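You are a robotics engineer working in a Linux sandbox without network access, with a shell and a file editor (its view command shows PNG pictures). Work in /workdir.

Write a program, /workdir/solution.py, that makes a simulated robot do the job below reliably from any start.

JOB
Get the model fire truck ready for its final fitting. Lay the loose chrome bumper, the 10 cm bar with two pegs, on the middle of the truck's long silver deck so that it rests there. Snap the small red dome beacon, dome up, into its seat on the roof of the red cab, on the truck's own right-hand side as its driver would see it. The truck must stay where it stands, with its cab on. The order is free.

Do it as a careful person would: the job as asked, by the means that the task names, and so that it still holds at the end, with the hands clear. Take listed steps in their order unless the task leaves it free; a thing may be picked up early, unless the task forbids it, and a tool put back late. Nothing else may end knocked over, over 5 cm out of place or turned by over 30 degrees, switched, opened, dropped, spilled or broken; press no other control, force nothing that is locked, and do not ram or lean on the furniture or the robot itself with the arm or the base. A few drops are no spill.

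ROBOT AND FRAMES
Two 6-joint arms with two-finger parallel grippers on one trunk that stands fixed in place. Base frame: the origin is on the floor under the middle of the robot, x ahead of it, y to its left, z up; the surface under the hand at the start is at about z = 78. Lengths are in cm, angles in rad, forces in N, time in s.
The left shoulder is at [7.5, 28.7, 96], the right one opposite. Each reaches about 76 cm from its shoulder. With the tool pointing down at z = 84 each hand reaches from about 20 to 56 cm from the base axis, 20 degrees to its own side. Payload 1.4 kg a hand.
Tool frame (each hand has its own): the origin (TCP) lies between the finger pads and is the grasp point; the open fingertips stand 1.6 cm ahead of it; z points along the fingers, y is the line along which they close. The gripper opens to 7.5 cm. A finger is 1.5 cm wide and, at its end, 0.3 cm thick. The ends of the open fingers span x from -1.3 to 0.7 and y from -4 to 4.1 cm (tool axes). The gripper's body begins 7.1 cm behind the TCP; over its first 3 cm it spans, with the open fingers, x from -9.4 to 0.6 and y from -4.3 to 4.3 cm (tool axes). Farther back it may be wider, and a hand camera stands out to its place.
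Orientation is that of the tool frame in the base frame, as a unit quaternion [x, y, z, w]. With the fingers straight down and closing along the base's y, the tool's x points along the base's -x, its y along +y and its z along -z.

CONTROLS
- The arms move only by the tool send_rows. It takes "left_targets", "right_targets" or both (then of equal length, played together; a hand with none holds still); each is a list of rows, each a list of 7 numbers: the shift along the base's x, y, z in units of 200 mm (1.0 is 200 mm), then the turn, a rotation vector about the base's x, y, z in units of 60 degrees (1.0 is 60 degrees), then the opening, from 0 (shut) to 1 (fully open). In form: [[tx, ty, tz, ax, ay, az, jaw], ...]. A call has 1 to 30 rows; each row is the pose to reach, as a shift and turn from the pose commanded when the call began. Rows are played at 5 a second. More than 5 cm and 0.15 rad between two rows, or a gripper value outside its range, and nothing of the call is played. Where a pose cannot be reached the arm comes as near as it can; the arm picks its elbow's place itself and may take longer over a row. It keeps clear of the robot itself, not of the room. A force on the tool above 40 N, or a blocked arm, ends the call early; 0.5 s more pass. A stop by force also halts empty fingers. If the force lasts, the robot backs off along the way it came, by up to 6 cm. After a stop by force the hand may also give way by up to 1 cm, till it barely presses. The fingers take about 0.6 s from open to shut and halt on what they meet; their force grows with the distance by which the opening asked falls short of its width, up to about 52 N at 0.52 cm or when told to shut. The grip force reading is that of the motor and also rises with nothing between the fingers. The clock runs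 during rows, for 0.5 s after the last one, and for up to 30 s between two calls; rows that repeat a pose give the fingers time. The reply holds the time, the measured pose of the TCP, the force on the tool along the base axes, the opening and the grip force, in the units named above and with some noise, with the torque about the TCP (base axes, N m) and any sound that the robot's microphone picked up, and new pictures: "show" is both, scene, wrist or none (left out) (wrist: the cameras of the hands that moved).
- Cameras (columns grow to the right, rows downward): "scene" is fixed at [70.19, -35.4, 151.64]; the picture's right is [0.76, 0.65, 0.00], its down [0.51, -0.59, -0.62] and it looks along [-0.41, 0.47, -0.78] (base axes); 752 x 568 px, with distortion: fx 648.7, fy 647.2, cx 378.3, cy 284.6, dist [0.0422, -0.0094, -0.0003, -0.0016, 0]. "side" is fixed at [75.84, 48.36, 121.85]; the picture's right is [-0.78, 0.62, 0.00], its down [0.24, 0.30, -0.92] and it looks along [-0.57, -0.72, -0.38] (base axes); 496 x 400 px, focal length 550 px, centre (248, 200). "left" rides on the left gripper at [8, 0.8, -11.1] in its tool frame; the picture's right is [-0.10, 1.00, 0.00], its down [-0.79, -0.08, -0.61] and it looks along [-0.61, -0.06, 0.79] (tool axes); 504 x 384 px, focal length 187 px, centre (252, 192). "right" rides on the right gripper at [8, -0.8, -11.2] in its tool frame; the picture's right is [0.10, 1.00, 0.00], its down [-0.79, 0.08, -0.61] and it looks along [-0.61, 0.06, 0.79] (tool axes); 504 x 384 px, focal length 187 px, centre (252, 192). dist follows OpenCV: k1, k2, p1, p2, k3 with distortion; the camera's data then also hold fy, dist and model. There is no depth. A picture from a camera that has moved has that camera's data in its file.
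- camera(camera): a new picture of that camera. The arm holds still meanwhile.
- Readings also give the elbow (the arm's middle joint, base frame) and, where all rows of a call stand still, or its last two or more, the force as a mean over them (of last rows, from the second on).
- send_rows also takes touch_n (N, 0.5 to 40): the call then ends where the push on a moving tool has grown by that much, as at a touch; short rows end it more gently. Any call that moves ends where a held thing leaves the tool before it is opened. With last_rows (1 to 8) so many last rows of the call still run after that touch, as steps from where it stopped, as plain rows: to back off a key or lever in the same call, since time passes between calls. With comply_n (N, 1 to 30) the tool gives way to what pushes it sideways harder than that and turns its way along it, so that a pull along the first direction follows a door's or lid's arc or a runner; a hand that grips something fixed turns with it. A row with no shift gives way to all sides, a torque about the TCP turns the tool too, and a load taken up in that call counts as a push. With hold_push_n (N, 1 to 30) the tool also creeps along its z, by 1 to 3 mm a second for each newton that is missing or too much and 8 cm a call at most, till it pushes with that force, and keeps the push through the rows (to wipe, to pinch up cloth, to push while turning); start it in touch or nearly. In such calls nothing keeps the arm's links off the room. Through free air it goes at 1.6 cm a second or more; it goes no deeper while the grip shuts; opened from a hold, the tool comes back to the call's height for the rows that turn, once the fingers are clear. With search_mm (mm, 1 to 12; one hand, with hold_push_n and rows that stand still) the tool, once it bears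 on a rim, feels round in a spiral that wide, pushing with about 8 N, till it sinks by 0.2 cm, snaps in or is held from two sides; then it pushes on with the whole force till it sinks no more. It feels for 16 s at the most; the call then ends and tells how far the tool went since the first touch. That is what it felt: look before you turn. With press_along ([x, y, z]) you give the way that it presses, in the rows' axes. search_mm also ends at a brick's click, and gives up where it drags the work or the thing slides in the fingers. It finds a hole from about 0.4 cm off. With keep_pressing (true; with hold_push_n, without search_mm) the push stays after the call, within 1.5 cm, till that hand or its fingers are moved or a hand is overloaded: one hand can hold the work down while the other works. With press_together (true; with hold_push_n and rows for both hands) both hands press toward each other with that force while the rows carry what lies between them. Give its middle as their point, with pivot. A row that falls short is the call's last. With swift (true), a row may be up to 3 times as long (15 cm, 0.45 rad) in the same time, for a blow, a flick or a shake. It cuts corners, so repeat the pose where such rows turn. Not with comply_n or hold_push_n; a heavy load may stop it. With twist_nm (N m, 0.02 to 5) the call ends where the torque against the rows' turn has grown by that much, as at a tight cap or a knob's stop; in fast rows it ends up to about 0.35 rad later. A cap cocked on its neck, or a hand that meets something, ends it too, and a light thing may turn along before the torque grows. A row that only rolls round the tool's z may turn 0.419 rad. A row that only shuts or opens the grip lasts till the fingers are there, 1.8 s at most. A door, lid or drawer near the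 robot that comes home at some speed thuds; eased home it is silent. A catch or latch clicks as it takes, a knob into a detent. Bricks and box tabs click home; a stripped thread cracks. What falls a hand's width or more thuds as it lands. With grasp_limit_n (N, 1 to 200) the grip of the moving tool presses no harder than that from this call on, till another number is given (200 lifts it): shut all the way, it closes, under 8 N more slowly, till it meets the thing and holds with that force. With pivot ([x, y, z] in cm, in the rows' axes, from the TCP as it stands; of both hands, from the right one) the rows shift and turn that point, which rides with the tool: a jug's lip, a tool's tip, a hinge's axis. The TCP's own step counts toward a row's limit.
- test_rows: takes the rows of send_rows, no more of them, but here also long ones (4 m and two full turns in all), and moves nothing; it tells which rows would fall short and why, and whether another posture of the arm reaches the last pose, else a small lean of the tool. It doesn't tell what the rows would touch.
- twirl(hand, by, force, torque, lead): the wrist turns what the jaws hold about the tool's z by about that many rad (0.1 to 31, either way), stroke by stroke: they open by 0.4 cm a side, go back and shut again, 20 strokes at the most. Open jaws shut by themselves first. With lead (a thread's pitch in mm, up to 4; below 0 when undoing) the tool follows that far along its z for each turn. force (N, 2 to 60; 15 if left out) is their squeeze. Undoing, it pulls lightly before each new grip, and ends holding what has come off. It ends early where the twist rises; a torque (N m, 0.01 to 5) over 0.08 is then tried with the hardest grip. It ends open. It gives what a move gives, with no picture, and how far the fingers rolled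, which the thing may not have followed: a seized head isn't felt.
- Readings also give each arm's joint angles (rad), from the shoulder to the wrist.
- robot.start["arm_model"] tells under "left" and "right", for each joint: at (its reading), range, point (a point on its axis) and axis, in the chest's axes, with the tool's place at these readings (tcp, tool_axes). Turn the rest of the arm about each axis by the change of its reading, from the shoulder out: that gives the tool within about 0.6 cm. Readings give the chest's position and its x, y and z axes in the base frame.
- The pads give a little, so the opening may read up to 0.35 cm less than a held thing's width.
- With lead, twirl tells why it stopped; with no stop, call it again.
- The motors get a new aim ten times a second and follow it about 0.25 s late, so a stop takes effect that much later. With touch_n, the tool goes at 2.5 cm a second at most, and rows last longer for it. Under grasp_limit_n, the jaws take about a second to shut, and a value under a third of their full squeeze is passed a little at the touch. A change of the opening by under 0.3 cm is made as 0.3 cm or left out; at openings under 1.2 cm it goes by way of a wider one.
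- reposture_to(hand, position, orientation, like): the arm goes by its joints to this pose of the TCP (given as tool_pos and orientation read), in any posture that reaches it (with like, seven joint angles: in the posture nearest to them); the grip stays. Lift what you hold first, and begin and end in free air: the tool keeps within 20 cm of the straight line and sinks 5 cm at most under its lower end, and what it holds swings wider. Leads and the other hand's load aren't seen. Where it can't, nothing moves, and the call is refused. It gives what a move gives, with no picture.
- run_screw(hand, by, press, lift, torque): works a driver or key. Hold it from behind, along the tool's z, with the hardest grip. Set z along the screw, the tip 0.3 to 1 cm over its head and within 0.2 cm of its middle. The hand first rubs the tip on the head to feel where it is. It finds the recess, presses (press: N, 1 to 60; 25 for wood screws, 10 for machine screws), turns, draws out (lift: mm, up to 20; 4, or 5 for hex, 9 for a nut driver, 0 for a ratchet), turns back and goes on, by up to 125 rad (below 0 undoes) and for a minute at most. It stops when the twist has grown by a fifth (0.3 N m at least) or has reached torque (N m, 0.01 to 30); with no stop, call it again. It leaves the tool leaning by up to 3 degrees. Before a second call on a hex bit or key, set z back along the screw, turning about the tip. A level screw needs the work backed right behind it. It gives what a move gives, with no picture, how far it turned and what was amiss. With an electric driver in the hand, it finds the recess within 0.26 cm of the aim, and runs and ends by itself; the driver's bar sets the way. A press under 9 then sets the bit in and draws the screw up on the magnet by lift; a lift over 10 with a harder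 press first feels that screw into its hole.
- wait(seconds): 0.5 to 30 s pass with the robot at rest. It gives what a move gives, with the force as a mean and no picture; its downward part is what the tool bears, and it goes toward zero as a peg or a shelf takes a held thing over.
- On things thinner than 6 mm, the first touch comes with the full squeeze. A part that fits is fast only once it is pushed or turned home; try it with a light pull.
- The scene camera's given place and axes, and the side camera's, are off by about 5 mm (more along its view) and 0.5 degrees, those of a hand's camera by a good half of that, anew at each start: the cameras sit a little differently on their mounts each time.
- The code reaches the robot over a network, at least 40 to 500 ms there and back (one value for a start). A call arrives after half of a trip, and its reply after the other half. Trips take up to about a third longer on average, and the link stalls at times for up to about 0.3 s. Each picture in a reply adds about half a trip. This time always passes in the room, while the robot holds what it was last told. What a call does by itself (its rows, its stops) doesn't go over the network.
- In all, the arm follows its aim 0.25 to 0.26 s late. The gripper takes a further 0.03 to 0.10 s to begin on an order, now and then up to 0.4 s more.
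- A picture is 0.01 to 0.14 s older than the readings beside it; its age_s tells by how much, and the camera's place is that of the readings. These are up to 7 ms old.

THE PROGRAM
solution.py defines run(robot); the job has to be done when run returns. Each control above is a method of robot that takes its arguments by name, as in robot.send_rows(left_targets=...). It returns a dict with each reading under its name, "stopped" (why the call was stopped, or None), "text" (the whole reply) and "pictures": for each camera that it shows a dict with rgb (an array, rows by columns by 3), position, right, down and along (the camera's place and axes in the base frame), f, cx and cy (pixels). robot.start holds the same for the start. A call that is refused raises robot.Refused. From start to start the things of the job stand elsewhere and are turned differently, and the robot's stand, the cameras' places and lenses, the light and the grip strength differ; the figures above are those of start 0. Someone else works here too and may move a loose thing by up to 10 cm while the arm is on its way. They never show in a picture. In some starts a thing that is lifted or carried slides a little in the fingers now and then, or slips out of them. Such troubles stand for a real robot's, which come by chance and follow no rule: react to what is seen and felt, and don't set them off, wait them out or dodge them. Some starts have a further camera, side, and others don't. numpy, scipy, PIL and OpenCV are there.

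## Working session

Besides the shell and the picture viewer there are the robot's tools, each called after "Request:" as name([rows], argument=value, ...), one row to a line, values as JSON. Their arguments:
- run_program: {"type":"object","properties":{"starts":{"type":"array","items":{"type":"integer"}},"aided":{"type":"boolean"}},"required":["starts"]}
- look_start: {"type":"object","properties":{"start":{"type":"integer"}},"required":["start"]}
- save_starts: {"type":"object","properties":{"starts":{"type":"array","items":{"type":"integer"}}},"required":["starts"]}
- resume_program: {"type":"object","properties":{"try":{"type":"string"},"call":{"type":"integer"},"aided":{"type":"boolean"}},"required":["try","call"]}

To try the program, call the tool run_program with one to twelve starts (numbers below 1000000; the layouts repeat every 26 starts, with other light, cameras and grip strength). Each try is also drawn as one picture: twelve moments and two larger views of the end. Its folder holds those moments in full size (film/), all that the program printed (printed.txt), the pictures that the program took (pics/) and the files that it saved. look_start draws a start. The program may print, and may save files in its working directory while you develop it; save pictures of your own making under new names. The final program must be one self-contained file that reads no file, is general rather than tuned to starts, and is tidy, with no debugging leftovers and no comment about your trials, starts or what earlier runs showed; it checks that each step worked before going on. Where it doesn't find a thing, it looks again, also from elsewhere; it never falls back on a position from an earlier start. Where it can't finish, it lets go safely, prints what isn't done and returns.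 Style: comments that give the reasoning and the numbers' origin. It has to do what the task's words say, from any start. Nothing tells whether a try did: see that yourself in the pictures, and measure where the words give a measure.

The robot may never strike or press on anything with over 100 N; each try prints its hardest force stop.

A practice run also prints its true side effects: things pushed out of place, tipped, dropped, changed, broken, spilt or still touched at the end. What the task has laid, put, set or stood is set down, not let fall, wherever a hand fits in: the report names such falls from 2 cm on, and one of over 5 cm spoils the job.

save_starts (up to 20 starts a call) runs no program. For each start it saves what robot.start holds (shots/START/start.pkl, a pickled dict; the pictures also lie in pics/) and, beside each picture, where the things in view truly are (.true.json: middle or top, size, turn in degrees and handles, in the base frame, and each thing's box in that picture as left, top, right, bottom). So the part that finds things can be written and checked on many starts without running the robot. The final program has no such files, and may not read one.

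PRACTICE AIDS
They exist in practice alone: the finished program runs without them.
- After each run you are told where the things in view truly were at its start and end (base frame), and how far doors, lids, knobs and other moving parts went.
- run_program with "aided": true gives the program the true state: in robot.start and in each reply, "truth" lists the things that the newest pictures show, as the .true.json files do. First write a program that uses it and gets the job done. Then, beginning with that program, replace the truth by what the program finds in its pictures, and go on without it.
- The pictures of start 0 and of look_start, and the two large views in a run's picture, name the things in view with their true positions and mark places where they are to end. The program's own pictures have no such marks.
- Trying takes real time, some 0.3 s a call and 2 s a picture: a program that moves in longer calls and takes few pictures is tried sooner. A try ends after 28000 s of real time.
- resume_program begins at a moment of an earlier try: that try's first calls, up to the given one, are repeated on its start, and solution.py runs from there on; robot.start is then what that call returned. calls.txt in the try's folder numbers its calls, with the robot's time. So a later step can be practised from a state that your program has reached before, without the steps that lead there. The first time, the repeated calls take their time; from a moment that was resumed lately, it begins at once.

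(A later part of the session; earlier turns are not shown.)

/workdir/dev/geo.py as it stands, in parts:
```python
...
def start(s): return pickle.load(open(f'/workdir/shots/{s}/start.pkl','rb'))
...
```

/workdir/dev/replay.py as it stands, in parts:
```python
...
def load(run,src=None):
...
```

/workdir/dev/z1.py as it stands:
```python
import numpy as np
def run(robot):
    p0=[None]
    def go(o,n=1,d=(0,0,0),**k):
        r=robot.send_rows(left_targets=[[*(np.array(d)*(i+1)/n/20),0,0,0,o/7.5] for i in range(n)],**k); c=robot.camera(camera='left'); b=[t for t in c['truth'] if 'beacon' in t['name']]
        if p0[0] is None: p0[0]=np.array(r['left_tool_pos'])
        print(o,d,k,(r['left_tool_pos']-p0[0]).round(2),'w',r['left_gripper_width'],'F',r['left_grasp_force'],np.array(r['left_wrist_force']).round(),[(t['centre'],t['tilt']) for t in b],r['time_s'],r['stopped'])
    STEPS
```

Request:
run_program(starts=[1019,1020,1021,1022,1023,1024,1025,1026,1027,1028,1029,1030])

```text
start 1019: the program ran to its end; ended at 211 s after 122 calls; force stops 0; side effects: none; picture: runs/093_start1019/film.png
truly, at the start (base frame, cm): chrome bumper middle [51.8, -8.2, 79.4], turned 76.0 degrees; truck deck top [40.2, -3.8, 83.8], turned -90.0 degrees; truck cab middle [40.0, 14.8, 83.8], turned -90.0 degrees; rear left wheel middle [36.5, -15.4, 80.1], turned to -0.0 degrees (shut 0.0, open 360.0); front left wheel middle [35.8, 12.5, 80.1], turned to -0.0 degrees (shut 0.0, open 360.0); boom rest middle [40.0, 7.3, 85.1], turned -90.0 degrees; rear right wheel middle [43.4, -15.4, 80.1], turned to -0.0 degrees (shut 0.0, open 360.0); model fire truck middle [39.9, -2.9, 82.1], turned -90.0 degrees; front right wheel middle [44.2, 12.5, 80.1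], turned to -0.0 degrees (shut 0.0, open 360.0); roof beacon middle [52.0, 12.0, 78.6], turned -90.0 degrees
truly, at the end (base frame, cm): chrome bumper middle [40.4, -4.4, 85.0], turned -180.0 degrees; truck deck top [40.2, -4.0, 83.8], turned -90.0 degrees; truck cab middle [40.1, 14.6, 83.8], turned -90.0 degrees; rear left wheel middle [36.6, -15.6, 80.1], turned to 5.6 degrees (shut 0.0, open 360.0); roof beacon middle [42.7, 15.0, 87.7], turned -66.0 degrees; rear right wheel middle [43.5, -15.6, 80.1], turned to 5.6 degrees (shut 0.0, open 360.0); front left wheel middle [35.8, 12.3, 80.1], turned to 5.6 degrees (shut 0.0, open 360.0); boom rest middle [40.0, 7.1, 85.1], turned -90.0 degrees; front right wheel middle [44.2, 12.3, 80.1], turned to 5.6 degrees (shut 0.0, open 360.0); wax tin middle [60.5, -43.0, 78.7], turned -90.0 degrees; model fire truck middle [39.9, -3.1, 82.1], turned -90.0 degrees
truly, parts that move: rear left wheel turns from 0 (shut) to 360 (open) degrees: -0 at the start, -0 to 5.6 on the way, 5.6 at the end; front left wheel turns from 0 (shut) to 360 (open) degrees: -0 at the start, -0 to 5.6 on the way, 5.6 at the end; rear right wheel turns from 0 (shut) to 360 (open) degrees: -0 at the start, -0 to 5.6 on the way, 5.6 at the end; front right wheel turns from 0 (shut) to 360 (open) degrees: -0 at the start, -0 to 5.6 on the way, 5.6 at the end; magnifier head turns from -15 (shut) to 60 (open) degrees: -0 at the start, -0 to -0 on the way, -0 at the end

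start 1020: the program ran to its end; ended at 208 s after 100 calls; force stops 0; side effects: none; picture: runs/093_start1020/film.png
truly, at the start (base frame, cm): chrome bumper middle [58.6, -26.6, 79.3], turned -3.0 degrees; truck deck top [45.2, -8.8, 83.8], turned -90.0 degrees; truck cab middle [45.0, 9.8, 83.8], turned -90.0 degrees; front left wheel middle [40.8, 7.5, 80.1], turned to -0.0 degrees (shut 0.0, open 360.0); boom rest middle [45.0, 2.3, 85.1], turned -90.0 degrees; front right wheel middle [49.2, 7.5, 80.1], turned to -0.0 degrees (shut 0.0, open 360.0); model fire truck middle [44.9, -7.9, 82.1], turned -90.0 degrees; roof beacon middle [57.0, 7.0, 78.6], turned -90.0 degrees; rear left wheel middle [41.5, -20.4, 80.1], turned to -0.0 degrees (shut 0.0, open 360.0); wax tin middle [65.5, -48.0, 78.7], turned -90.0 degrees
truly, at the end (base frame, cm): chrome bumper middle [45.2, -9.5, 85.0], turned 180.0 degrees; truck deck top [45.2, -9.4, 83.8], turned -90.0 degrees; truck cab middle [45.0, 9.3, 83.8], turned -89.0 degrees; rear left wheel middle [41.5, -21.0, 80.1], turned to 17.0 degrees (shut 0.0, open 360.0); roof beacon middle [47.6, 9.7, 87.7], turned -71.0 degrees; front left wheel middle [40.8, 6.9, 80.1], turned to 17.0 degrees (shut 0.0, open 360.0); model fire truck middle [44.9, -8.6, 82.1], turned -90.0 degrees; front right wheel middle [49.2, 6.9, 80.1], turned to 16.9 degrees (shut 0.0, open 360.0); boom rest middle [45.0, 1.7, 85.1], turned -90.0 degrees
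truly, parts that move: front left wheel turns from 0 (shut) to 360 (open) degrees: -0 at the start, -0 to 18.3 on the way, 17 at the end; front right wheel turns from 0 (shut) to 360 (open) degrees: -0 at the start, -0 to 18.3 on the way, 16.9 at the end; rear left wheel turns from 0 (shut) to 360 (open) degrees: -0 at the start, -0 to 18.3 on the way, 17 at the end; rear right wheel turns from 0 (shut) to 360 (open) degrees: 5.6 at the start, 5.6 to 5.6 on the way, 5.6 at the end

start 1021: the program ran to its end; ended at 168 s after 85 calls; force stops 0; side effects: none; picture: runs/093_start1021/film.png
truly, at the start (base frame, cm): chrome bumper middle [56.9, 0.3, 79.4], turned -93.0 degrees; truck deck top [45.2, -3.8, 83.8], turned -90.0 degrees; truck cab middle [45.0, 14.8, 83.8], turned -90.0 degrees; rear left wheel middle [41.5, -15.4, 80.1], turned to -0.0 degrees (shut 0.0, open 360.0); front left wheel middle [40.8, 12.5, 80.1], turned to -0.0 degrees (shut 0.0, open 360.0); boom rest middle [45.0, 7.3, 85.1], turned -90.0 degrees; model fire truck middle [44.9, -2.9, 82.1], turned -90.0 degrees; rear right wheel middle [48.4, -15.4, 80.1], turned to -0.0 degrees (shut 0.0, open 360.0); front right wheel middle [49.2, 12.5, 80.1], turned to -0.0 degrees (shut 0.0, open 360.0); roof beacon middle [57.0, 12.0, 78.6], turned -90.0 degrees
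truly, at the end (base frame, cm): chrome bumper middle [45.5, -3.4, 85.0], turned -177.0 degrees; truck deck top [45.2, -3.6, 83.8], turned -90.0 degrees; truck cab middle [44.9, 15.1, 83.8], turned -89.0 degrees; roof beacon middle [47.5, 15.5, 87.7], turned -66.0 degrees; rear left wheel middle [41.6, -15.2, 80.1], turned to -5.5 degrees (shut 0.0, open 360.0); front left wheel middle [40.8, 12.7, 80.1], turned to -5.4 degrees (shut 0.0, open 360.0); rear right wheel middle [48.5, -15.2, 80.1], turned to -5.6 degrees (shut 0.0, open 360.0); boom rest middle [45.0, 7.5, 85.1], turned -90.0 degrees; front right wheel middle [49.2, 12.7, 80.1], turned to -5.7 degrees (shut 0.0, open 360.0)
truly, parts that move: rear left wheel turns from 0 (shut) to 360 (open) degrees: -0 at the start, -6.1 to 0.1 on the way, -5.5 at the end; front left wheel turns from 0 (shut) to 360 (open) degrees: -0 at the start, -6 to 0.1 on the way, -5.4 at the end; rear right wheel turns from 0 (shut) to 360 (open) degrees: -0 at the start, -6.2 to 0.1 on the way, -5.6 at the end; front right wheel turns from 0 (shut) to 360 (open) degrees: -0 at the start, -6.3 to 0.1 on the way, -5.7 at the end; magnifier head turns from -15 (shut) to 60 (open) degrees: -0 at the start, -0 to -0 on the way, -0 at the end

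start 1022: the program ran to its end; ended at 178 s after 107 calls; force stops 0; side effects: truck is still touched; picture: runs/093_start1022/film.png
truly, at the start (base frame, cm): chrome bumper middle [57.3, -5.2, 79.2], turned -8.0 degrees; truck deck top [45.2, -8.8, 83.8], turned -90.0 degrees; truck cab middle [45.0, 9.8, 83.8], turned -90.0 degrees; front left wheel middle [40.8, 7.5, 80.1], turned to -0.0 degrees (shut 0.0, open 360.0); boom rest middle [45.0, 2.3, 85.1], turned -90.0 degrees; front right wheel middle [49.2, 7.5, 80.1], turned to -0.0 degrees (shut 0.0, open 360.0); rear left wheel middle [41.5, -20.4, 80.1], turned to -0.0 degrees (shut 0.0, open 360.0); model fire truck middle [44.9, -7.9, 82.1], turned -90.0 degrees; rear right wheel middle [48.4, -20.4, 80.1], turned to -0.0 degrees (shut 0.0, open 360.0); roof beacon middle [57.0, 7.0, 78.6], turned -90.0 degrees; wax tin middle [65.5, -48.0, 78.7], turned -90.0 degrees
truly, at the end (base frame, cm): chrome bumper middle [57.3, -5.2, 79.2], turned -8.0 degrees; truck deck top [45.2, -9.0, 83.8], turned -90.0 degrees; truck cab middle [44.8, 9.5, 83.8], turned -89.0 degrees; rear right wheel middle [48.5, -20.6, 80.1], turned to 5.6 degrees (shut 0.0, open 360.0); rear left wheel middle [41.6, -20.6, 80.1], turned to 5.5 degrees (shut 0.0, open 360.0); model fire truck middle [44.9, -8.1, 82.1], turned -90.0 degrees; boom rest middle [45.0, 2.1, 85.1], turned -90.0 degrees; front right wheel middle [49.2, 7.3, 80.1], turned to 5.6 degrees (shut 0.0, open 360.0); front left wheel middle [40.8, 7.3, 80.1], turned to 5.6 degrees (shut 0.0, open 360.0); roof beacon middle [47.4, 9.9, 87.7], turned -69.0 degrees; wax tin middle [65.5, -48.0, 78.7], turned -90.0 degrees
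truly, parts that move: front left wheel turns from 0 (shut) to 360 (open) degrees: -0 at the start, -0 to 5.7 on the way, 5.6 at the end; front right wheel turns from 0 (shut) to 360 (open) degrees: -0 at the start, -0 to 5.7 on the way, 5.6 at the end; rear left wheel turns from 0 (shut) to 360 (open) degrees: -0 at the start, -0 to 5.6 on the way, 5.5 at the end; rear right wheel turns from 0 (shut) to 360 (open) degrees: -0 at the start, -0 to 5.7 on the way, 5.6 at the end; magnifier head turns from -15 (shut) to 60 (open) degrees: -0 at the start, -0 to -0 on the way, -0 at the end
Setback: the left arm was stopped: out of reach
Setback: the left arm doesn't get to where it was sent
Setback: the left arm doesn't get to where it was sent
Setback: the left arm doesn't get to where it was sent
Setback: the left arm doesn't get to where it was sent
Setback: the left arm doesn't get to where it was sent
Not done: the beacon is not in its seat
Setback: the left arm doesn't get to where it was sent
Setback: the left arm doesn't get to where it was sent
Setback: the left arm doesn't get to where it was sent
Setback: the left arm doesn't get to where it was sent
Setback: the left arm doesn't get to where it was sent
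Setback: the left arm doesn't get to where it was sent
Setback: the left arm doesn't get to where it was sent
Setback: the left arm doesn't get to where it was sent
Not done: the bumper is not in the deck's middle
Setback: the left arm doesn't get to where it was sent
Setback: the left arm doesn't get to where it was sent
Setback: the left arm doesn't get to where it was sent
Setback: the left arm doesn't get to where it was sent

start 1023: the program ran to its end; ended at 227 s after 132 calls; force stops 0; side effects: none; picture: runs/093_start1023/film.png
truly, at the start (base frame, cm): chrome bumper middle [52.1, -12.0, 79.4], turned 139.0 degrees; truck deck top [40.2, -3.8, 83.8], turned -90.0 degrees; truck cab middle [40.0, 14.8, 83.8], turned -90.0 degrees; boom rest middle [40.0, 7.3, 85.1], turned -90.0 degrees; front left wheel middle [35.8, 12.5, 80.1], turned to -0.0 degrees (shut 0.0, open 360.0); front right wheel middle [44.2, 12.5, 80.1], turned to -0.0 degrees (shut 0.0, open 360.0); model fire truck middle [39.9, -2.9, 82.1], turned -90.0 degrees; roof beacon middle [52.0, 12.0, 78.6], turned -90.0 degrees; rear left wheel middle [36.5, -15.4, 80.1], turned to -0.0 degrees (shut 0.0, open 360.0); rear right wheel middle [43.4, -15.4, 80.1], turned to -0.0 degrees (shut 0.0, open 360.0); wax tin middle [60.5, -43.0, 78.7], turned -90.0 degrees; dusting brush middle [55.7, -63.4, 78.5], turned -89.0 degrees; cement brush middle [59.5, -61.1, 78.3], turned -92.0 degrees; wide paint brush middle [63.0, -61.2, 78.4], turned -86.0 degrees
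truly, at the end (base frame, cm): chrome bumper middle [40.4, -3.6, 85.0], turned -178.0 degrees; truck deck top [40.2, -4.0, 83.8], turned -90.0 degrees; truck cab middle [39.8, 14.7, 83.8], turned -89.0 degrees; roof beacon middle [42.4, 15.1, 87.7], turned -71.0 degrees; rear left wheel middle [36.5, -15.6, 80.1], turned to 5.6 degrees (shut 0.0, open 360.0); rear right wheel middle [43.4, -15.6, 80.1], turned to 5.6 degrees (shut 0.0, open 360.0); boom rest middle [40.0, 7.1, 85.1], turned -90.0 degrees; front right wheel middle [44.2, 12.3, 80.1], turned to 5.6 degrees (shut 0.0, open 360.0); wax tin middle [60.5, -43.0, 78.7], turned -90.0 degrees; model fire truck middle [39.9, -3.1, 82.1], turned -90.0 degrees
truly, parts that move: front left wheel turns from 0 (shut) to 360 (open) degrees: -0 at the start, -0 to 5.6 on the way, 5.6 at the end; front right wheel turns from 0 (shut) to 360 (open) degrees: -0 at the start, -0 to 5.6 on the way, 5.6 at the end; rear left wheel turns from 0 (shut) to 360 (open) degrees: -0 at the start, -0 to 5.6 on the way, 5.6 at the end; rear right wheel turns from 0 (shut) to 360 (open) degrees: -0 at the start, -0 to 5.6 on the way, 5.6 at the end; magnifier head turns from -15 (shut) to 60 (open) degrees: -0 at the start, -0 to -0 on the way, -0 at the end; boom extension slides from 0 (shut) to 150 (open) mm: 0 at the start, 0 to 0 on the way, 0 at the end; boom turns from 0 (shut) to 45 (open) degrees: 0 at the start, 0 to 0 on the way, 0 at the end

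start 1024: the program ran to its end; ended at 219 s after 110 calls; force stops 0; side effects: none; picture: runs/093_start1024/film.png
truly, at the start (base frame, cm): chrome bumper middle [57.3, -10.0, 79.3], turned 146.0 degrees; truck deck top [45.2, -8.8, 83.8], turned -90.0 degrees; truck cab middle [45.0, 9.8, 83.8], turned -90.0 degrees; front left wheel middle [40.8, 7.5, 80.1], turned to -0.0 degrees (shut 0.0, open 360.0); rear left wheel middle [41.5, -20.4, 80.1], turned to -0.0 degrees (shut 0.0, open 360.0); boom rest middle [45.0, 2.3, 85.1], turned -90.0 degrees; model fire truck middle [44.9, -7.9, 82.1], turned -90.0 degrees; rear right wheel middle [48.4, -20.4, 80.1], turned to -0.0 degrees (shut 0.0, open 360.0); front right wheel middle [49.2, 7.5, 80.1], turned to -0.0 degrees (shut 0.0, open 360.0); roof beacon middle [57.0, 7.0, 78.6], turned -90.0 degrees
truly, at the end (base frame, cm): chrome bumper middle [45.1, -9.6, 85.0], turned -180.0 degrees; truck deck top [45.2, -9.0, 83.8], turned -90.0 degrees; truck cab middle [44.9, 9.5, 83.8], turned -88.0 degrees; rear left wheel middle [41.5, -20.6, 80.1], turned to 5.6 degrees (shut 0.0, open 360.0); rear right wheel middle [48.4, -20.6, 80.1], turned to 5.6 degrees (shut 0.0, open 360.0); roof beacon middle [47.5, 10.0, 87.7], turned -71.0 degrees; front left wheel middle [40.8, 7.3, 80.1], turned to 5.6 degrees (shut 0.0, open 360.0); model fire truck middle [44.9, -8.1, 82.1], turned -90.0 degrees
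truly, parts that move: front left wheel turns from 0 (shut) to 360 (open) degrees: -0 at the start, -0 to 5.6 on the way, 5.6 at the end; rear left wheel turns from 0 (shut) to 360 (open) degrees: -0 at the start, -0 to 5.6 on the way, 5.6 at the end; rear right wheel turns from 0 (shut) to 360 (open) degrees: -0 at the start, -0 to 5.6 on the way, 5.6 at the end; front right wheel turns from 0 (shut) to 360 (open) degrees: -0 at the start, -0 to 5.6 on the way, 5.6 at the end; magnifier head turns from -15 (shut) to 60 (open) degrees: -0 at the start, -0 to -0 on the way, -0 at the end; boom turns from 0 (shut) to 45 (open) degrees: 0 at the start, 0 to 0 on the way, 0 at the end

start 1025: the program ran to its end; ended at 239 s after 115 calls; force stops 0; side effects: none; picture: runs/093_start1025/film.png
truly, at the start (base frame, cm): chrome bumper middle [51.5, -19.3, 79.2], turned -30.0 degrees; truck deck top [40.2, -3.8, 83.8], turned -90.0 degrees; truck cab middle [40.0, 14.8, 83.8], turned -90.0 degrees; boom rest middle [40.0, 7.3, 85.1], turned -90.0 degrees; front left wheel middle [35.8, 12.5, 80.1], turned to -0.0 degrees (shut 0.0, open 360.0); front right wheel middle [44.2, 12.5, 80.1], turned to -0.0 degrees (shut 0.0, open 360.0); model fire truck middle [39.9, -2.9, 82.1], turned -90.0 degrees; roof beacon middle [52.0, 12.0, 78.6], turned -90.0 degrees; rear left wheel middle [36.5, -15.4, 80.1], turned to -0.0 degrees (shut 0.0, open 360.0); rear right wheel middle [43.4, -15.4, 80.1], turned to -0.0 degrees (shut 0.0, open 360.0); wax tin middle [60.5, -43.0, 78.7], turned -90.0 degrees; dusting brush middle [55.7, -63.4, 78.5], turned -89.0 degrees; cement brush middle [59.5, -61.1, 78.3], turned -92.0 degrees
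truly, at the end (base frame, cm): chrome bumper middle [40.2, -3.9, 85.0], turned 0.0 degrees; truck deck top [40.2, -4.0, 83.8], turned -90.0 degrees; truck cab middle [39.8, 14.6, 83.8], turned -89.0 degrees; roof beacon middle [42.4, 15.1, 87.7], turned -66.0 degrees; rear left wheel middle [36.6, -15.6, 80.1], turned to 5.6 degrees (shut 0.0, open 360.0); rear right wheel middle [43.5, -15.6, 80.1], turned to 5.6 degrees (shut 0.0, open 360.0); boom rest middle [40.0, 7.1, 85.1], turned -90.0 degrees; front right wheel middle [44.2, 12.3, 80.1], turned to 5.6 degrees (shut 0.0, open 360.0); wax tin middle [60.5, -43.0, 78.7], turned -90.0 degrees; model fire truck middle [39.9, -3.1, 82.1], turned -90.0 degrees
truly, parts that move: front left wheel turns from 0 (shut) to 360 (open) degrees: -0 at the start, -0 to 4.8 on the way, 4.8 at the end; front right wheel turns from 0 (shut) to 360 (open) degrees: -0 at the start, -0 to 5.9 on the way, 5.6 at the end; rear left wheel turns from 0 (shut) to 360 (open) degrees: -0 at the start, -0 to 5.6 on the way, 5.6 at the end; rear right wheel turns from 0 (shut) to 360 (open) degrees: -0 at the start, -0 to 5.9 on the way, 5.6 at the end; boom turns from 0 (shut) to 45 (open) degrees: 0 at the start, 0 to 0 on the way, 0 at the end; boom extension slides from 0 (shut) to 150 (open) mm: 0 at the start, 0 to 0 on the way, 0 at the end
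Setback: the bumper has been moved
Setback: the bumper is not where it was

start 1026: the program ran to its end; ended at 208 s after 129 calls; force stops 0; side effects: none; picture: runs/093_start1026/film.png
truly, at the start (base frame, cm): chrome bumper middle [54.3, -23.0, 79.2], turned 10.0 degrees; truck deck top [45.2, -8.8, 83.8], turned -90.0 degrees; truck cab middle [45.0, 9.8, 83.8], turned -90.0 degrees; front left wheel middle [40.8, 7.5, 80.1], turned to -0.0 degrees (shut 0.0, open 360.0); boom rest middle [45.0, 2.4, 85.1], turned -90.0 degrees; front right wheel middle [49.2, 7.5, 80.1], turned to -0.0 degrees (shut 0.0, open 360.0); model fire truck middle [44.9, -7.9, 82.1], turned -90.0 degrees; roof beacon middle [57.0, 7.0, 78.6], turned -90.0 degrees; rear left wheel middle [41.5, -20.4, 80.1], turned to -0.0 degrees (shut 0.0, open 360.0); rear right wheel middle [48.4, -20.4, 80.1], turned to -0.0 degrees (shut 0.0, open 360.0); wax tin middle [65.5, -48.0, 78.7], turned -90.0 degrees
truly, at the end (base frame, cm): chrome bumper middle [45.2, -8.8, 85.0], turned 1.0 degrees; truck deck top [45.2, -9.0, 83.8], turned -90.0 degrees; truck cab middle [44.8, 9.7, 83.8], turned -89.0 degrees; rear left wheel middle [41.6, -20.6, 80.1], turned to 5.6 degrees (shut 0.0, open 360.0); rear right wheel middle [48.5, -20.6, 80.1], turned to 5.6 degrees (shut 0.0, open 360.0); roof beacon middle [47.4, 10.1, 87.7], turned -71.0 degrees; front left wheel middle [40.8, 7.3, 80.1], turned to 5.6 degrees (shut 0.0, open 360.0)
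truly, parts that move: front left wheel turns from 0 (shut) to 360 (open) degrees: -0 at the start, -0 to 5.7 on the way, 5.6 at the end; front right wheel turns from 0 (shut) to 360 (open) degrees: -0 at the start, -0 to 5.6 on the way, 5.6 at the end; rear left wheel turns from 0 (shut) to 360 (open) degrees: -0 at the start, -0 to 5.6 on the way, 5.6 at the end; rear right wheel turns from 0 (shut) to 360 (open) degrees: -0 at the start, -0 to 5.7 on the way, 5.6 at the end
Setback: the bumper has been moved

start 1027: the program ran to its end; ended at 275 s after 143 calls; force stops 0; side effects: none; picture: runs/093_start1027/film.png
truly, at the start (base frame, cm): chrome bumper middle [50.1, -6.1, 79.2], turned 161.0 degrees; truck deck top [40.2, -8.8, 83.8], turned -90.0 degrees; truck cab middle [40.0, 9.8, 83.8], turned -90.0 degrees; boom rest middle [40.0, 2.3, 85.1], turned -90.0 degrees; front left wheel middle [35.8, 7.5, 80.1], turned to -0.0 degrees (shut 0.0, open 360.0); front right wheel middle [44.2, 7.5, 80.1], turned to -0.0 degrees (shut 0.0, open 360.0); model fire truck middle [39.9, -7.9, 82.1], turned -90.0 degrees; roof beacon middle [52.0, 7.0, 78.6], turned -90.0 degrees; rear left wheel middle [36.5, -20.4, 80.1], turned to -0.0 degrees (shut 0.0, open 360.0); rear right wheel middle [43.4, -20.4, 80.1], turned to -0.0 degrees (shut 0.0, open 360.0); wax tin middle [60.5, -48.0, 78.7], turned -90.0 degrees; dusting brush middle [55.7, -68.4, 78.5], turned -89.0 degrees
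truly, at the end (base frame, cm): chrome bumper middle [40.3, -8.9, 85.0], turned -179.0 degrees; truck deck top [40.2, -9.0, 83.8], turned -90.0 degrees; truck cab middle [39.9, 9.7, 83.8], turned -89.0 degrees; rear left wheel middle [36.6, -20.6, 80.1], turned to 5.6 degrees (shut 0.0, open 360.0); rear right wheel middle [43.5, -20.6, 80.1], turned to 5.6 degrees (shut 0.0, open 360.0); roof beacon middle [42.5, 10.1, 87.7], turned -72.0 degrees; front left wheel middle [35.8, 7.3, 80.1], turned to 5.6 degrees (shut 0.0, open 360.0); model fire truck middle [39.9, -8.1, 82.1], turned -90.0 degrees; front right wheel middle [44.2, 7.3, 80.1], turned to 5.6 degrees (shut 0.0, open 360.0); boom rest middle [40.0, 2.1, 85.1], turned -90.0 degrees; wax tin middle [60.5, -48.0, 78.7], turned -90.0 degrees
truly, parts that move: front left wheel turns from 0 (shut) to 360 (open) degrees: -0 at the start, -0 to 5.6 on the way, 5.6 at the end; front right wheel turns from 0 (shut) to 360 (open) degrees: -0 at the start, -0 to 5.6 on the way, 5.6 at the end; rear left wheel turns from 0 (shut) to 360 (open) degrees: -0 at the start, -0 to 5.6 on the way, 5.6 at the end; rear right wheel turns from 0 (shut) to 360 (open) degrees: -0 at the start, -0 to 5.6 on the way, 5.6 at the end; clothes peg leg turns from 0 (shut) to 14 (open) degrees: -0 at the start, -0 to -0 on the way, -0 at the end; magnifier head turns from -15 (shut) to 60 (open) degrees: -0 at the start, -0 to -0 on the way, -0 at the end

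start 1028: the program ran to its end; ended at 176 s after 92 calls; force stops 0; side effects: none; picture: runs/093_start1028/film.png
truly, at the start (base frame, cm): chrome bumper middle [56.1, -26.8, 79.2], turned -155.0 degrees; truck deck top [45.2, -8.8, 83.8], turned -90.0 degrees; truck cab middle [45.0, 9.8, 83.8], turned -90.0 degrees; front left wheel middle [40.8, 7.5, 80.1], turned to -0.0 degrees (shut 0.0, open 360.0); boom rest middle [45.0, 2.3, 85.1], turned -90.0 degrees; model fire truck middle [44.9, -7.9, 82.1], turned -90.0 degrees; front right wheel middle [49.2, 7.5, 80.1], turned to -0.0 degrees (shut 0.0, open 360.0); rear left wheel middle [41.5, -20.4, 80.1], turned to -0.0 degrees (shut 0.0, open 360.0); roof beacon middle [57.0, 7.0, 78.6], turned -90.0 degrees; rear right wheel middle [48.4, -20.4, 80.1], turned to -0.0 degrees (shut 0.0, open 360.0); wax tin middle [65.5, -48.0, 78.7], turned -90.0 degrees
truly, at the end (base frame, cm): chrome bumper middle [44.8, -9.2, 85.0], turned -180.0 degrees; truck deck top [45.2, -9.0, 83.8], turned -90.0 degrees; truck cab middle [44.9, 9.7, 83.8], turned -89.0 degrees; rear left wheel middle [41.5, -20.6, 80.1], turned to 5.6 degrees (shut 0.0, open 360.0); rear right wheel middle [48.4, -20.6, 80.1], turned to 5.6 degrees (shut 0.0, open 360.0); roof beacon middle [47.5, 10.1, 87.7], turned -66.0 degrees; front left wheel middle [40.8, 7.3, 80.1], turned to 5.6 degrees (shut 0.0, open 360.0); model fire truck middle [44.9, -8.1, 82.1], turned -90.0 degrees
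truly, parts that move: front left wheel turns from 0 (shut) to 360 (open) degrees: -0 at the start, -0 to 5.6 on the way, 5.6 at the end; front right wheel turns from 0 (shut) to 360 (open) degrees: -0 at the start, -0 to 5.6 on the way, 5.6 at the end; rear left wheel turns from 0 (shut) to 360 (open) degrees: -0 at the start, -0 to 5.6 on the way, 5.6 at the end; rear right wheel turns from 0 (shut) to 360 (open) degrees: -0 at the start, -0 to 5.6 on the way, 5.6 at the end; boom turns from 0 (shut) to 45 (open) degrees: 0 at the start, 0 to 0 on the way, 0 at the end

start 1029: the program ran to its end; ended at 196 s after 125 calls; force stops 0; side effects: none; picture: runs/093_start1029/film.png
truly, at the start (base frame, cm): chrome bumper middle [52.4, -13.3, 79.3], turned 148.0 degrees; truck deck top [40.2, -13.8, 83.8], turned -90.0 degrees; truck cab middle [40.0, 4.8, 83.8], turned -90.0 degrees; front left wheel middle [35.8, 2.5, 80.1], turned to -0.0 degrees (shut 0.0, open 360.0); boom rest middle [40.0, -2.7, 85.1], turned -90.0 degrees; model fire truck middle [39.9, -12.9, 82.1], turned -90.0 degrees; front right wheel middle [44.2, 2.5, 80.1], turned to -0.0 degrees (shut 0.0, open 360.0); rear left wheel middle [36.5, -25.4, 80.1], turned to -0.0 degrees (shut 0.0, open 360.0); rear right wheel middle [43.4, -25.4, 80.1], turned to -0.0 degrees (shut 0.0, open 360.0); roof beacon middle [52.0, 2.0, 78.6], turned -90.0 degrees
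truly, at the end (base frame, cm): chrome bumper middle [39.8, -13.4, 85.0], turned -179.0 degrees; truck deck top [40.2, -14.0, 83.8], turned -90.0 degrees; truck cab middle [39.8, 4.7, 83.8], turned -89.0 degrees; rear left wheel middle [36.5, -25.6, 80.1], turned to 5.7 degrees (shut 0.0, open 360.0); rear right wheel middle [43.4, -25.6, 80.1], turned to 5.6 degrees (shut 0.0, open 360.0); model fire truck middle [39.9, -13.1, 82.1], turned -90.0 degrees; roof beacon middle [42.4, 5.1, 87.7], turned -68.0 degrees; boom rest middle [40.0, -2.9, 85.1], turned -90.0 degrees; front left wheel middle [35.8, 2.3, 80.1], turned to 5.6 degrees (shut 0.0, open 360.0)
truly, parts that move: front left wheel turns from 0 (shut) to 360 (open) degrees: -0 at the start, -0 to 5.7 on the way, 5.6 at the end; front right wheel turns from 0 (shut) to 360 (open) degrees: -0 at the start, -0 to 5.7 on the way, 5.5 at the end; rear left wheel turns from 0 (shut) to 360 (open) degrees: -0 at the start, -0 to 5.7 on the way, 5.7 at the end; rear right wheel turns from 0 (shut) to 360 (open) degrees: -0 at the start, -0 to 5.7 on the way, 5.6 at the end; clothes peg leg turns from 0 (shut) to 14 (open) degrees: -0 at the start, -0 to -0 on the way, -0 at the end; clothes peg leg turns from 0 (shut) to 14 (open) degrees: -0 at the start, -0 to -0 on the way, -0 at the end; clothes peg leg turns from 0 (shut) to 14 (open) degrees: -0 at the start, -0 to -0 on the way, -0 at the end; magnifier head turns from -15 (shut) to 60 (open) degrees: -0 at the start, -0 to -0 on the way, -0 at the end

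start 1030: the program ran to its end; ended at 164 s after 87 calls; force stops 0; side effects: none; picture: runs/093_start1030/film.png
truly, at the start (base frame, cm): chrome bumper middle [57.0, -20.8, 79.4], turned -149.0 degrees; truck deck top [45.2, -8.8, 83.8], turned -90.0 degrees; truck cab middle [45.0, 9.8, 83.8], turned -90.0 degrees; front left wheel middle [40.8, 7.5, 80.1], turned to -0.0 degrees (shut 0.0, open 360.0); boom rest middle [45.0, 2.3, 85.1], turned -90.0 degrees; model fire truck middle [44.9, -7.9, 82.1], turned -90.0 degrees; front right wheel middle [49.2, 7.5, 80.1], turned to -0.0 degrees (shut 0.0, open 360.0); rear left wheel middle [41.5, -20.4, 80.1], turned to -0.0 degrees (shut 0.0, open 360.0); roof beacon middle [57.0, 7.0, 78.6], turned -90.0 degrees; rear right wheel middle [48.4, -20.4, 80.1], turned to -0.0 degrees (shut 0.0, open 360.0); wax tin middle [65.5, -48.0, 78.7], turned -90.0 degrees
truly, at the end (base frame, cm): chrome bumper middle [44.9, -9.1, 85.0], turned 179.0 degrees; truck deck top [45.2, -9.0, 83.8], turned -90.0 degrees; truck cab middle [44.8, 9.7, 83.8], turned -88.0 degrees; rear left wheel middle [41.5, -20.6, 80.1], turned to 5.6 degrees (shut 0.0, open 360.0); rear right wheel middle [48.4, -20.6, 80.1], turned to 5.6 degrees (shut 0.0, open 360.0); roof beacon middle [47.4, 10.1, 87.7], turned -66.0 degrees; front left wheel middle [40.8, 7.3, 80.1], turned to 5.6 degrees (shut 0.0, open 360.0); model fire truck middle [44.9, -8.1, 82.1], turned -90.0 degrees
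truly, parts that move: front left wheel turns from 0 (shut) to 360 (open) degrees: -0 at the start, -0 to 5.6 on the way, 5.6 at the end; front right wheel turns from 0 (shut) to 360 (open) degrees: -0 at the start, -0 to 5.6 on the way, 5.6 at the end; rear left wheel turns from 0 (shut) to 360 (open) degrees: -0 at the start, -0 to 5.6 on the way, 5.6 at the end; rear right wheel turns from 0 (shut) to 360 (open) degrees: -0 at the start, -0 to 5.6 on the way, 5.6 at the end
```

View /workdir/runs/093_start1022/film.png

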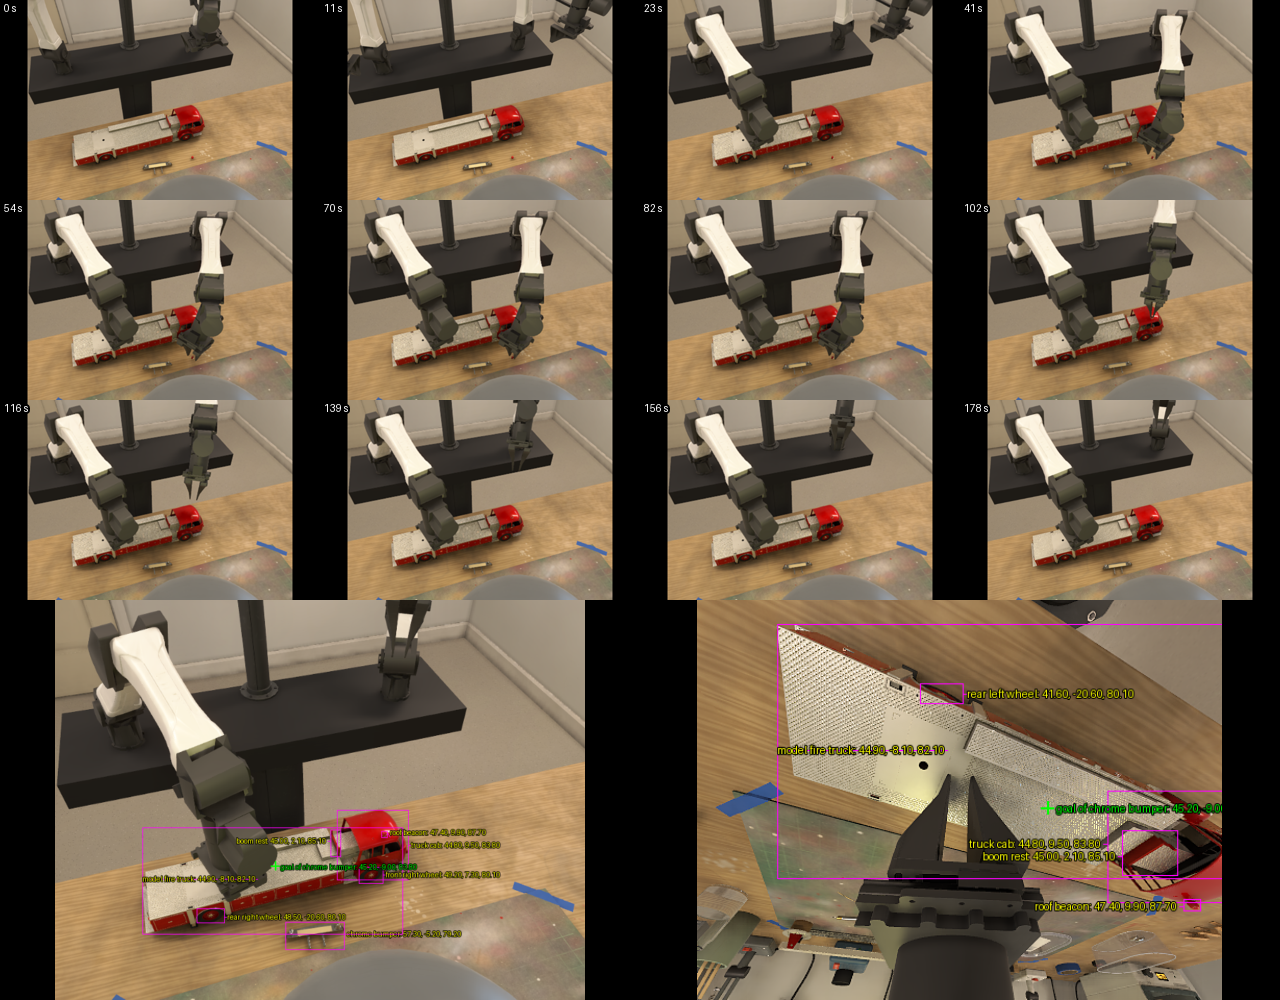

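```bash
cd /workdir/runs/093_start1022; ls; sed -n 55,80p calls.txt; ls pics | tail -8
```

```text
calls.txt
film
film.png
pics
printed.txt
solution.py
55 85.2 s send_rows
56 85.3 s camera
57 88.1 s send_rows
58 88.2 s camera
59 90.5 s send_rows
60 90.6 s camera
61 92.9 s send_rows
62 93.0 s camera
63 95.6 s send_rows
64 96.8 s send_rows
65 96.9 s camera
66 98.3 s send_rows
67 99.0 s send_rows
68 99.8 s send_rows
69 99.9 s camera
70 102.4 s send_rows
71 103.6 s send_rows
72 103.7 s camera
73 105.3 s send_rows
74 106.9 s send_rows
75 109.4 s wait
76 111.2 s send_rows
77 113.8 s wait
78 115.5 s send_rows
79 118.1 s wait
80 119.9 s send_rows
076_left.json
076_left.png
080_left.json
080_left.png
084_left.json
084_left.png
088_left.json
088_left.png
```

```bash
cd /workdir/dev; cat zz.sh; cat > ../solution.py <<'E'
def run(robot):
    print(robot.start["text"][:1500])
    r=robot.send_rows(left_targets=[[0,0,0,0,0,0,0.0]]*3)
    print(r["text"][:900])
E
```

```text
#!/bin/sh
python3 - "$1" <<'P'
import sys
open('/workdir/solution.py','w').write(open('/workdir/dev/z1.py').read().replace('STEPS',sys.argv[1]))
P
```

Request:
resume_program(try="093_start1022", call=73, aided=true)

```text
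start 1022: the program ran to its end; ended at 107 s after 1 calls; force stops 0; side effects: truck is still touched; picture: runs/094_start1022/film.png
truly, at the start (base frame, cm): chrome bumper middle [57.3, -5.2, 79.2], turned -8.0 degrees; truck deck top [45.2, -8.8, 83.8], turned -90.0 degrees; truck cab middle [45.0, 9.8, 83.8], turned -90.0 degrees; front left wheel middle [40.8, 7.5, 80.1], turned to -0.0 degrees (shut 0.0, open 360.0); boom rest middle [45.0, 2.3, 85.1], turned -90.0 degrees; front right wheel middle [49.2, 7.5, 80.1], turned to -0.0 degrees (shut 0.0, open 360.0); rear left wheel middle [41.5, -20.4, 80.1], turned to -0.0 degrees (shut 0.0, open 360.0); model fire truck middle [44.9, -7.9, 82.1], turned -90.0 degrees; rear right wheel middle [48.4, -20.4, 80.1], turned to -0.0 degrees (shut 0.0, open 360.0); roof beacon middle [57.0, 7.0, 78.6], turned -90.0 degrees; wax tin middle [65.5, -48.0, 78.7], turned -90.0 degrees
truly, at the end (base frame, cm): chrome bumper middle [57.3, -5.2, 79.2], turned -8.0 degrees; truck deck top [45.2, -9.0, 83.8], turned -90.0 degrees; truck cab middle [45.1, 9.4, 83.8], turned -90.0 degrees; roof beacon middle [47.7, 9.7, 87.7], turned -71.0 degrees; rear right wheel middle [48.5, -20.6, 80.1], turned to 5.6 degrees (shut 0.0, open 360.0); rear left wheel middle [41.6, -20.6, 80.1], turned to 5.4 degrees (shut 0.0, open 360.0); boom rest middle [45.0, 2.1, 85.1], turned -90.0 degrees; front right wheel middle [49.2, 7.3, 80.1], turned to 5.6 degrees (shut 0.0, open 360.0); front left wheel middle [40.8, 7.3, 80.1], turned to 5.6 degrees (shut 0.0, open 360.0); model fire truck middle [44.9, -8.1, 82.1], turned -90.0 degrees; wax tin middle [65.5, -48.0, 78.7], turned -90.0 degrees
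truly, parts that move: front left wheel turns from 0 (shut) to 360 (open) degrees: -0 at the start, -0 to 5.7 on the way, 5.6 at the end; front right wheel turns from 0 (shut) to 360 (open) degrees: -0 at the start, -0 to 5.7 on the way, 5.6 at the end; rear left wheel turns from 0 (shut) to 360 (open) degrees: -0 at the start, -0 to 5.6 on the way, 5.4 at the end; rear right wheel turns from 0 (shut) to 360 (open) degrees: -0 at the start, -0 to 5.7 on the way, 5.6 at the end; magnifier head turns from -15 (shut) to 60 (open) degrees: -0 at the start, -0 to -0 on the way, -0 at the end
time_s: 105.3
left_tool_pos: [47.09, 9.37, 90.3]
left_orientation: [0.241, 0.929, -0.081, 0.268]
left_wrist_force: [0.1, 0.0, 0.4]
left_mean force: [0.56, -0.03, 0.4]
left_moment: [0.01, 0.0, 0.0]
left_gripper_width: 1.95
left_grasp_force: 0.1
left_joint angles: [0.45, 0.415, 0.0, 1.688, 0.473, 1.518, -0.042]
left_elbow: [17.41, 24.51, 120.21]
left hand out of reach, approached as far as the arm can: row 1 (row 1: the arm can't take that pose from this posture; short by 0.0 cm and 0.07 rad)
right_tool_pos: [45.07, -16.89, 85.35]
right_orientation: [-0.109, 0.994, -0.003, 0.004]
right_wrist_force: [1.5, -0.5, 3.2]
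right_mean force: [0.06, 0.06, 3.05]
right_moment: [-0.03, -0.02, -0.01]
right_gripper_width: 1.52
right_grasp_force: 0.0
right_joint angles: [0.318, 0.791, 0.0, 1.225, 1.121, 1.58, 0.098]
right_elbow: [25.7, -23.48, 114.61]
left joints allow a turn about the tool's z of: [2.094, -2.094]
chest position: [-0.01, -0.01, 96.01]
chest axes: [[1.0, 0.0, 0.0001], [0.0, 1.0, 0.0], [-0.0001, 0.0, 1.0]]
time_s: 106.6
left_tool_pos: [47.11, 9.41, 90.29]
left_orientation: [0.241, 0.929, -0.081, 0.268]
left_wrist_force: [0.3, -0.5, 1.1]
left_mean force: [0.65, -0.51, 0.49]
left_moment: [0.06, 0.01, 0.03]
left_gripper_width: 0.55
left_grasp_force: 52.0
left_joint angles: [0.449, 0.415, 0.0, 1.688, 0.473, 1.518, -0.042]
left_elbow: [17.41, 24.51, 120.21]
right_tool_pos: [45.07, -16.89, 85.35]
right_orientation: [-0.109, 0.994, -0.003, 0.004]
right_wrist_force: [-0.1, 0.5, 3.7]
right_mean force: [0.07, 0.12, 3.12]
right_moment: [0.0, 0.03, -0.02]
right_gripper_width: 1.52
right_grasp_force: 0.1
right_joint angles: [0.318, 0.791, 0.0, 1.225, 1.121, 1.58, 0.098]
right_elbow: [25.7, -23.48, 114.61]
left joints allow a turn about the tool's z of: [2.094, -2.094]
chest position: [-0.01, -0.01, 96.01]
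chest axes: [[1.0, 0.0, 0.0001], [0.0, 1.0, 0.0], [-0.0001, 0.0, 1.0]]
```

```bash
cd /workdir/dev; cat > ../solution.py <<'E'
def show(r): print(' | '.join(l.replace('left_','') for l in r["text"].split('\n') if not l.startswith(('right','chest','left_moment','left_elbow','left_mean','left joints'))))
def run(robot):
    show(robot.start)
    show(robot.send_rows(left_targets=[[0,0,0,0,0,0,2/7.5]]*2))
    show(robot.send_rows(left_targets=[[0,0,z/20,0,0,0,2/7.5] for z in (1,2,3,3)]))
    show(robot.send_rows(left_targets=[[0,0,z/20,0,0,0,2/7.5] for z in (1,2,3,3)]))
E
python3 - <<'E'
import json,glob
for f in sorted(glob.glob('/workdir/runs/093_start1022/pics/*left.json'))[-6:]:
    d=json.load(open(f)); print(f[-13:],d.get('position'),d.get('along'))
E
```

```text
072_left.json [36.6, 16.55, 98.1] [0.7976, -0.5132, -0.317]
074_left.json [36.13, 16.34, 95.73] [0.7853, -0.5135, -0.3458]
076_left.json [36.37, 16.34, 96.01] [0.7834, -0.5171, -0.3449]
080_left.json [36.33, 16.19, 95.46] [0.7826, -0.5192, -0.3435]
084_left.json [36.16, 16.39, 96.05] [0.7833, -0.5159, -0.3468]
088_left.json [36.29, 16.43, 95.25] [0.7835, -0.5166, -0.3453]
```

Request:
resume_program(try="093_start1022", call=72, aided=true)

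```text
start 1022: the program ran to its end; ended at 108 s after 3 calls; force stops 0; side effects: truck is still touched; picture: runs/095_start1022/film.png
truly, at the start (base frame, cm): chrome bumper middle [57.3, -5.2, 79.2], turned -8.0 degrees; truck deck top [45.2, -8.8, 83.8], turned -90.0 degrees; truck cab middle [45.0, 9.8, 83.8], turned -90.0 degrees; front left wheel middle [40.8, 7.5, 80.1], turned to -0.0 degrees (shut 0.0, open 360.0); boom rest middle [45.0, 2.3, 85.1], turned -90.0 degrees; front right wheel middle [49.2, 7.5, 80.1], turned to -0.0 degrees (shut 0.0, open 360.0); rear left wheel middle [41.5, -20.4, 80.1], turned to -0.0 degrees (shut 0.0, open 360.0); model fire truck middle [44.9, -7.9, 82.1], turned -90.0 degrees; rear right wheel middle [48.4, -20.4, 80.1], turned to -0.0 degrees (shut 0.0, open 360.0); roof beacon middle [57.0, 7.0, 78.6], turned -90.0 degrees; wax tin middle [65.5, -48.0, 78.7], turned -90.0 degrees
truly, at the end (base frame, cm): chrome bumper middle [57.3, -5.2, 79.2], turned -8.0 degrees; truck deck top [45.2, -9.0, 83.8], turned -90.0 degrees; truck cab middle [44.9, 9.5, 83.8], turned -90.0 degrees; roof beacon middle [47.5, 9.9, 87.7], turned -70.0 degrees; rear right wheel middle [48.5, -20.6, 80.1], turned to 5.6 degrees (shut 0.0, open 360.0); rear left wheel middle [41.6, -20.6, 80.1], turned to 5.4 degrees (shut 0.0, open 360.0); boom rest middle [45.0, 2.1, 85.1], turned -90.0 degrees; model fire truck middle [44.9, -8.1, 82.1], turned -90.0 degrees; front right wheel middle [49.2, 7.3, 80.1], turned to 5.6 degrees (shut 0.0, open 360.0); front left wheel middle [40.8, 7.3, 80.1], turned to 5.6 degrees (shut 0.0, open 360.0); wax tin middle [65.5, -48.0, 78.7], turned -90.0 degrees
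truly, parts that move: front left wheel turns from 0 (shut) to 360 (open) degrees: -0 at the start, -0 to 5.7 on the way, 5.6 at the end; front right wheel turns from 0 (shut) to 360 (open) degrees: -0 at the start, -0 to 5.7 on the way, 5.6 at the end; rear left wheel turns from 0 (shut) to 360 (open) degrees: -0 at the start, -0 to 5.6 on the way, 5.4 at the end; rear right wheel turns from 0 (shut) to 360 (open) degrees: -0 at the start, -0 to 5.7 on the way, 5.6 at the end; magnifier head turns from -15 (shut) to 60 (open) degrees: -0 at the start, -0 to -0 on the way, -0 at the end
taken
time_s: 105.1 | tool_pos: [47.08, 9.38, 90.3] | orientation: [0.241, 0.929, -0.081, 0.268] | wrist_force: [1.2, -0.2, 0.9] | gripper_width: 1.95 | grasp_force: 0.0 | joint angles: [0.45, 0.415, 0.0, 1.688, 0.473, 1.518, -0.042] | left hand out of reach, approached as far as the arm can: row 1 (row 1: the arm can't take that pose from this posture; short by 0.0 cm and 0.07 rad)
time_s: 106.5 | tool_pos: [45.29, 10.29, 90.42] | orientation: [0.241, 0.933, -0.078, 0.254] | wrist_force: [-0.7, -0.2, -2.4] | gripper_width: 1.95 | grasp_force: 0.0 | joint angles: [0.45, 0.361, 0.0, 1.745, 0.497, 1.518, -0.042]
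time_s: 107.9 | tool_pos: [45.34, 10.18, 93.48] | orientation: [0.242, 0.933, -0.079, 0.256] | wrist_force: [0.2, 0.4, -2.8] | gripper_width: 1.95 | grasp_force: 0.0 | joint angles: [0.452, 0.333, 0.0, 1.66, 0.607, 1.518, -0.042]
```

```bash
cd /workdir/dev; cat > ../solution.py <<'E'
def show(r): print(' | '.join(l.replace('left_','') for l in r["text"].split('\n') if not l.startswith(('right','chest','left_moment','left_elbow','left_mean','left joints'))))
def run(robot):
    show(robot.start)
    show(robot.send_rows(left_targets=[[0,0,0,0,0,0,0]]*2))
    show(robot.send_rows(left_targets=[[0,0,0,0,0,0,2/7.5]]*2))
    show(robot.send_rows(left_targets=[[0,0,0,0,0,0,2/7.5]]*2))
    for k in range(4): show(robot.send_rows(left_targets=[[0,0,z/20,0,0,0,2/7.5] for z in (1,1)]))
E
ls /workdir/runs/093_start1022/ /workdir/runs/095_start1022; ls -la /workdir /workdir/runs/.* 2>/dev/null | head -30
```

```text
/workdir/runs/093_start1022/:
calls.txt
film
film.png
pics
printed.txt
solution.py

/workdir/runs/095_start1022:
calls.txt
film
film.png
pics
printed.txt
solution.py
/workdir:
total 44
drwxr-xr-x   8 agent agent  4096 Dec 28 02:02 .
drwxr-xr-x  22 root  root   4096 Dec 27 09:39 ..
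drwxr-xr-x   2 agent agent  4096 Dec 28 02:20 __pycache__
drwxr-xr-x  15 agent agent  4096 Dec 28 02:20 dev
drwxr-xr-x   2 agent agent  4096 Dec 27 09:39 pics
drwxr-xr-x 207 agent agent 12288 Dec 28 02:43 runs
drwxr-xr-x  42 agent agent  4096 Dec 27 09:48 shots
-rw-r--r--   1 agent agent   502 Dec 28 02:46 solution.py
drwxr-xr-x   3 agent agent  4096 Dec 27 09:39 start0
```

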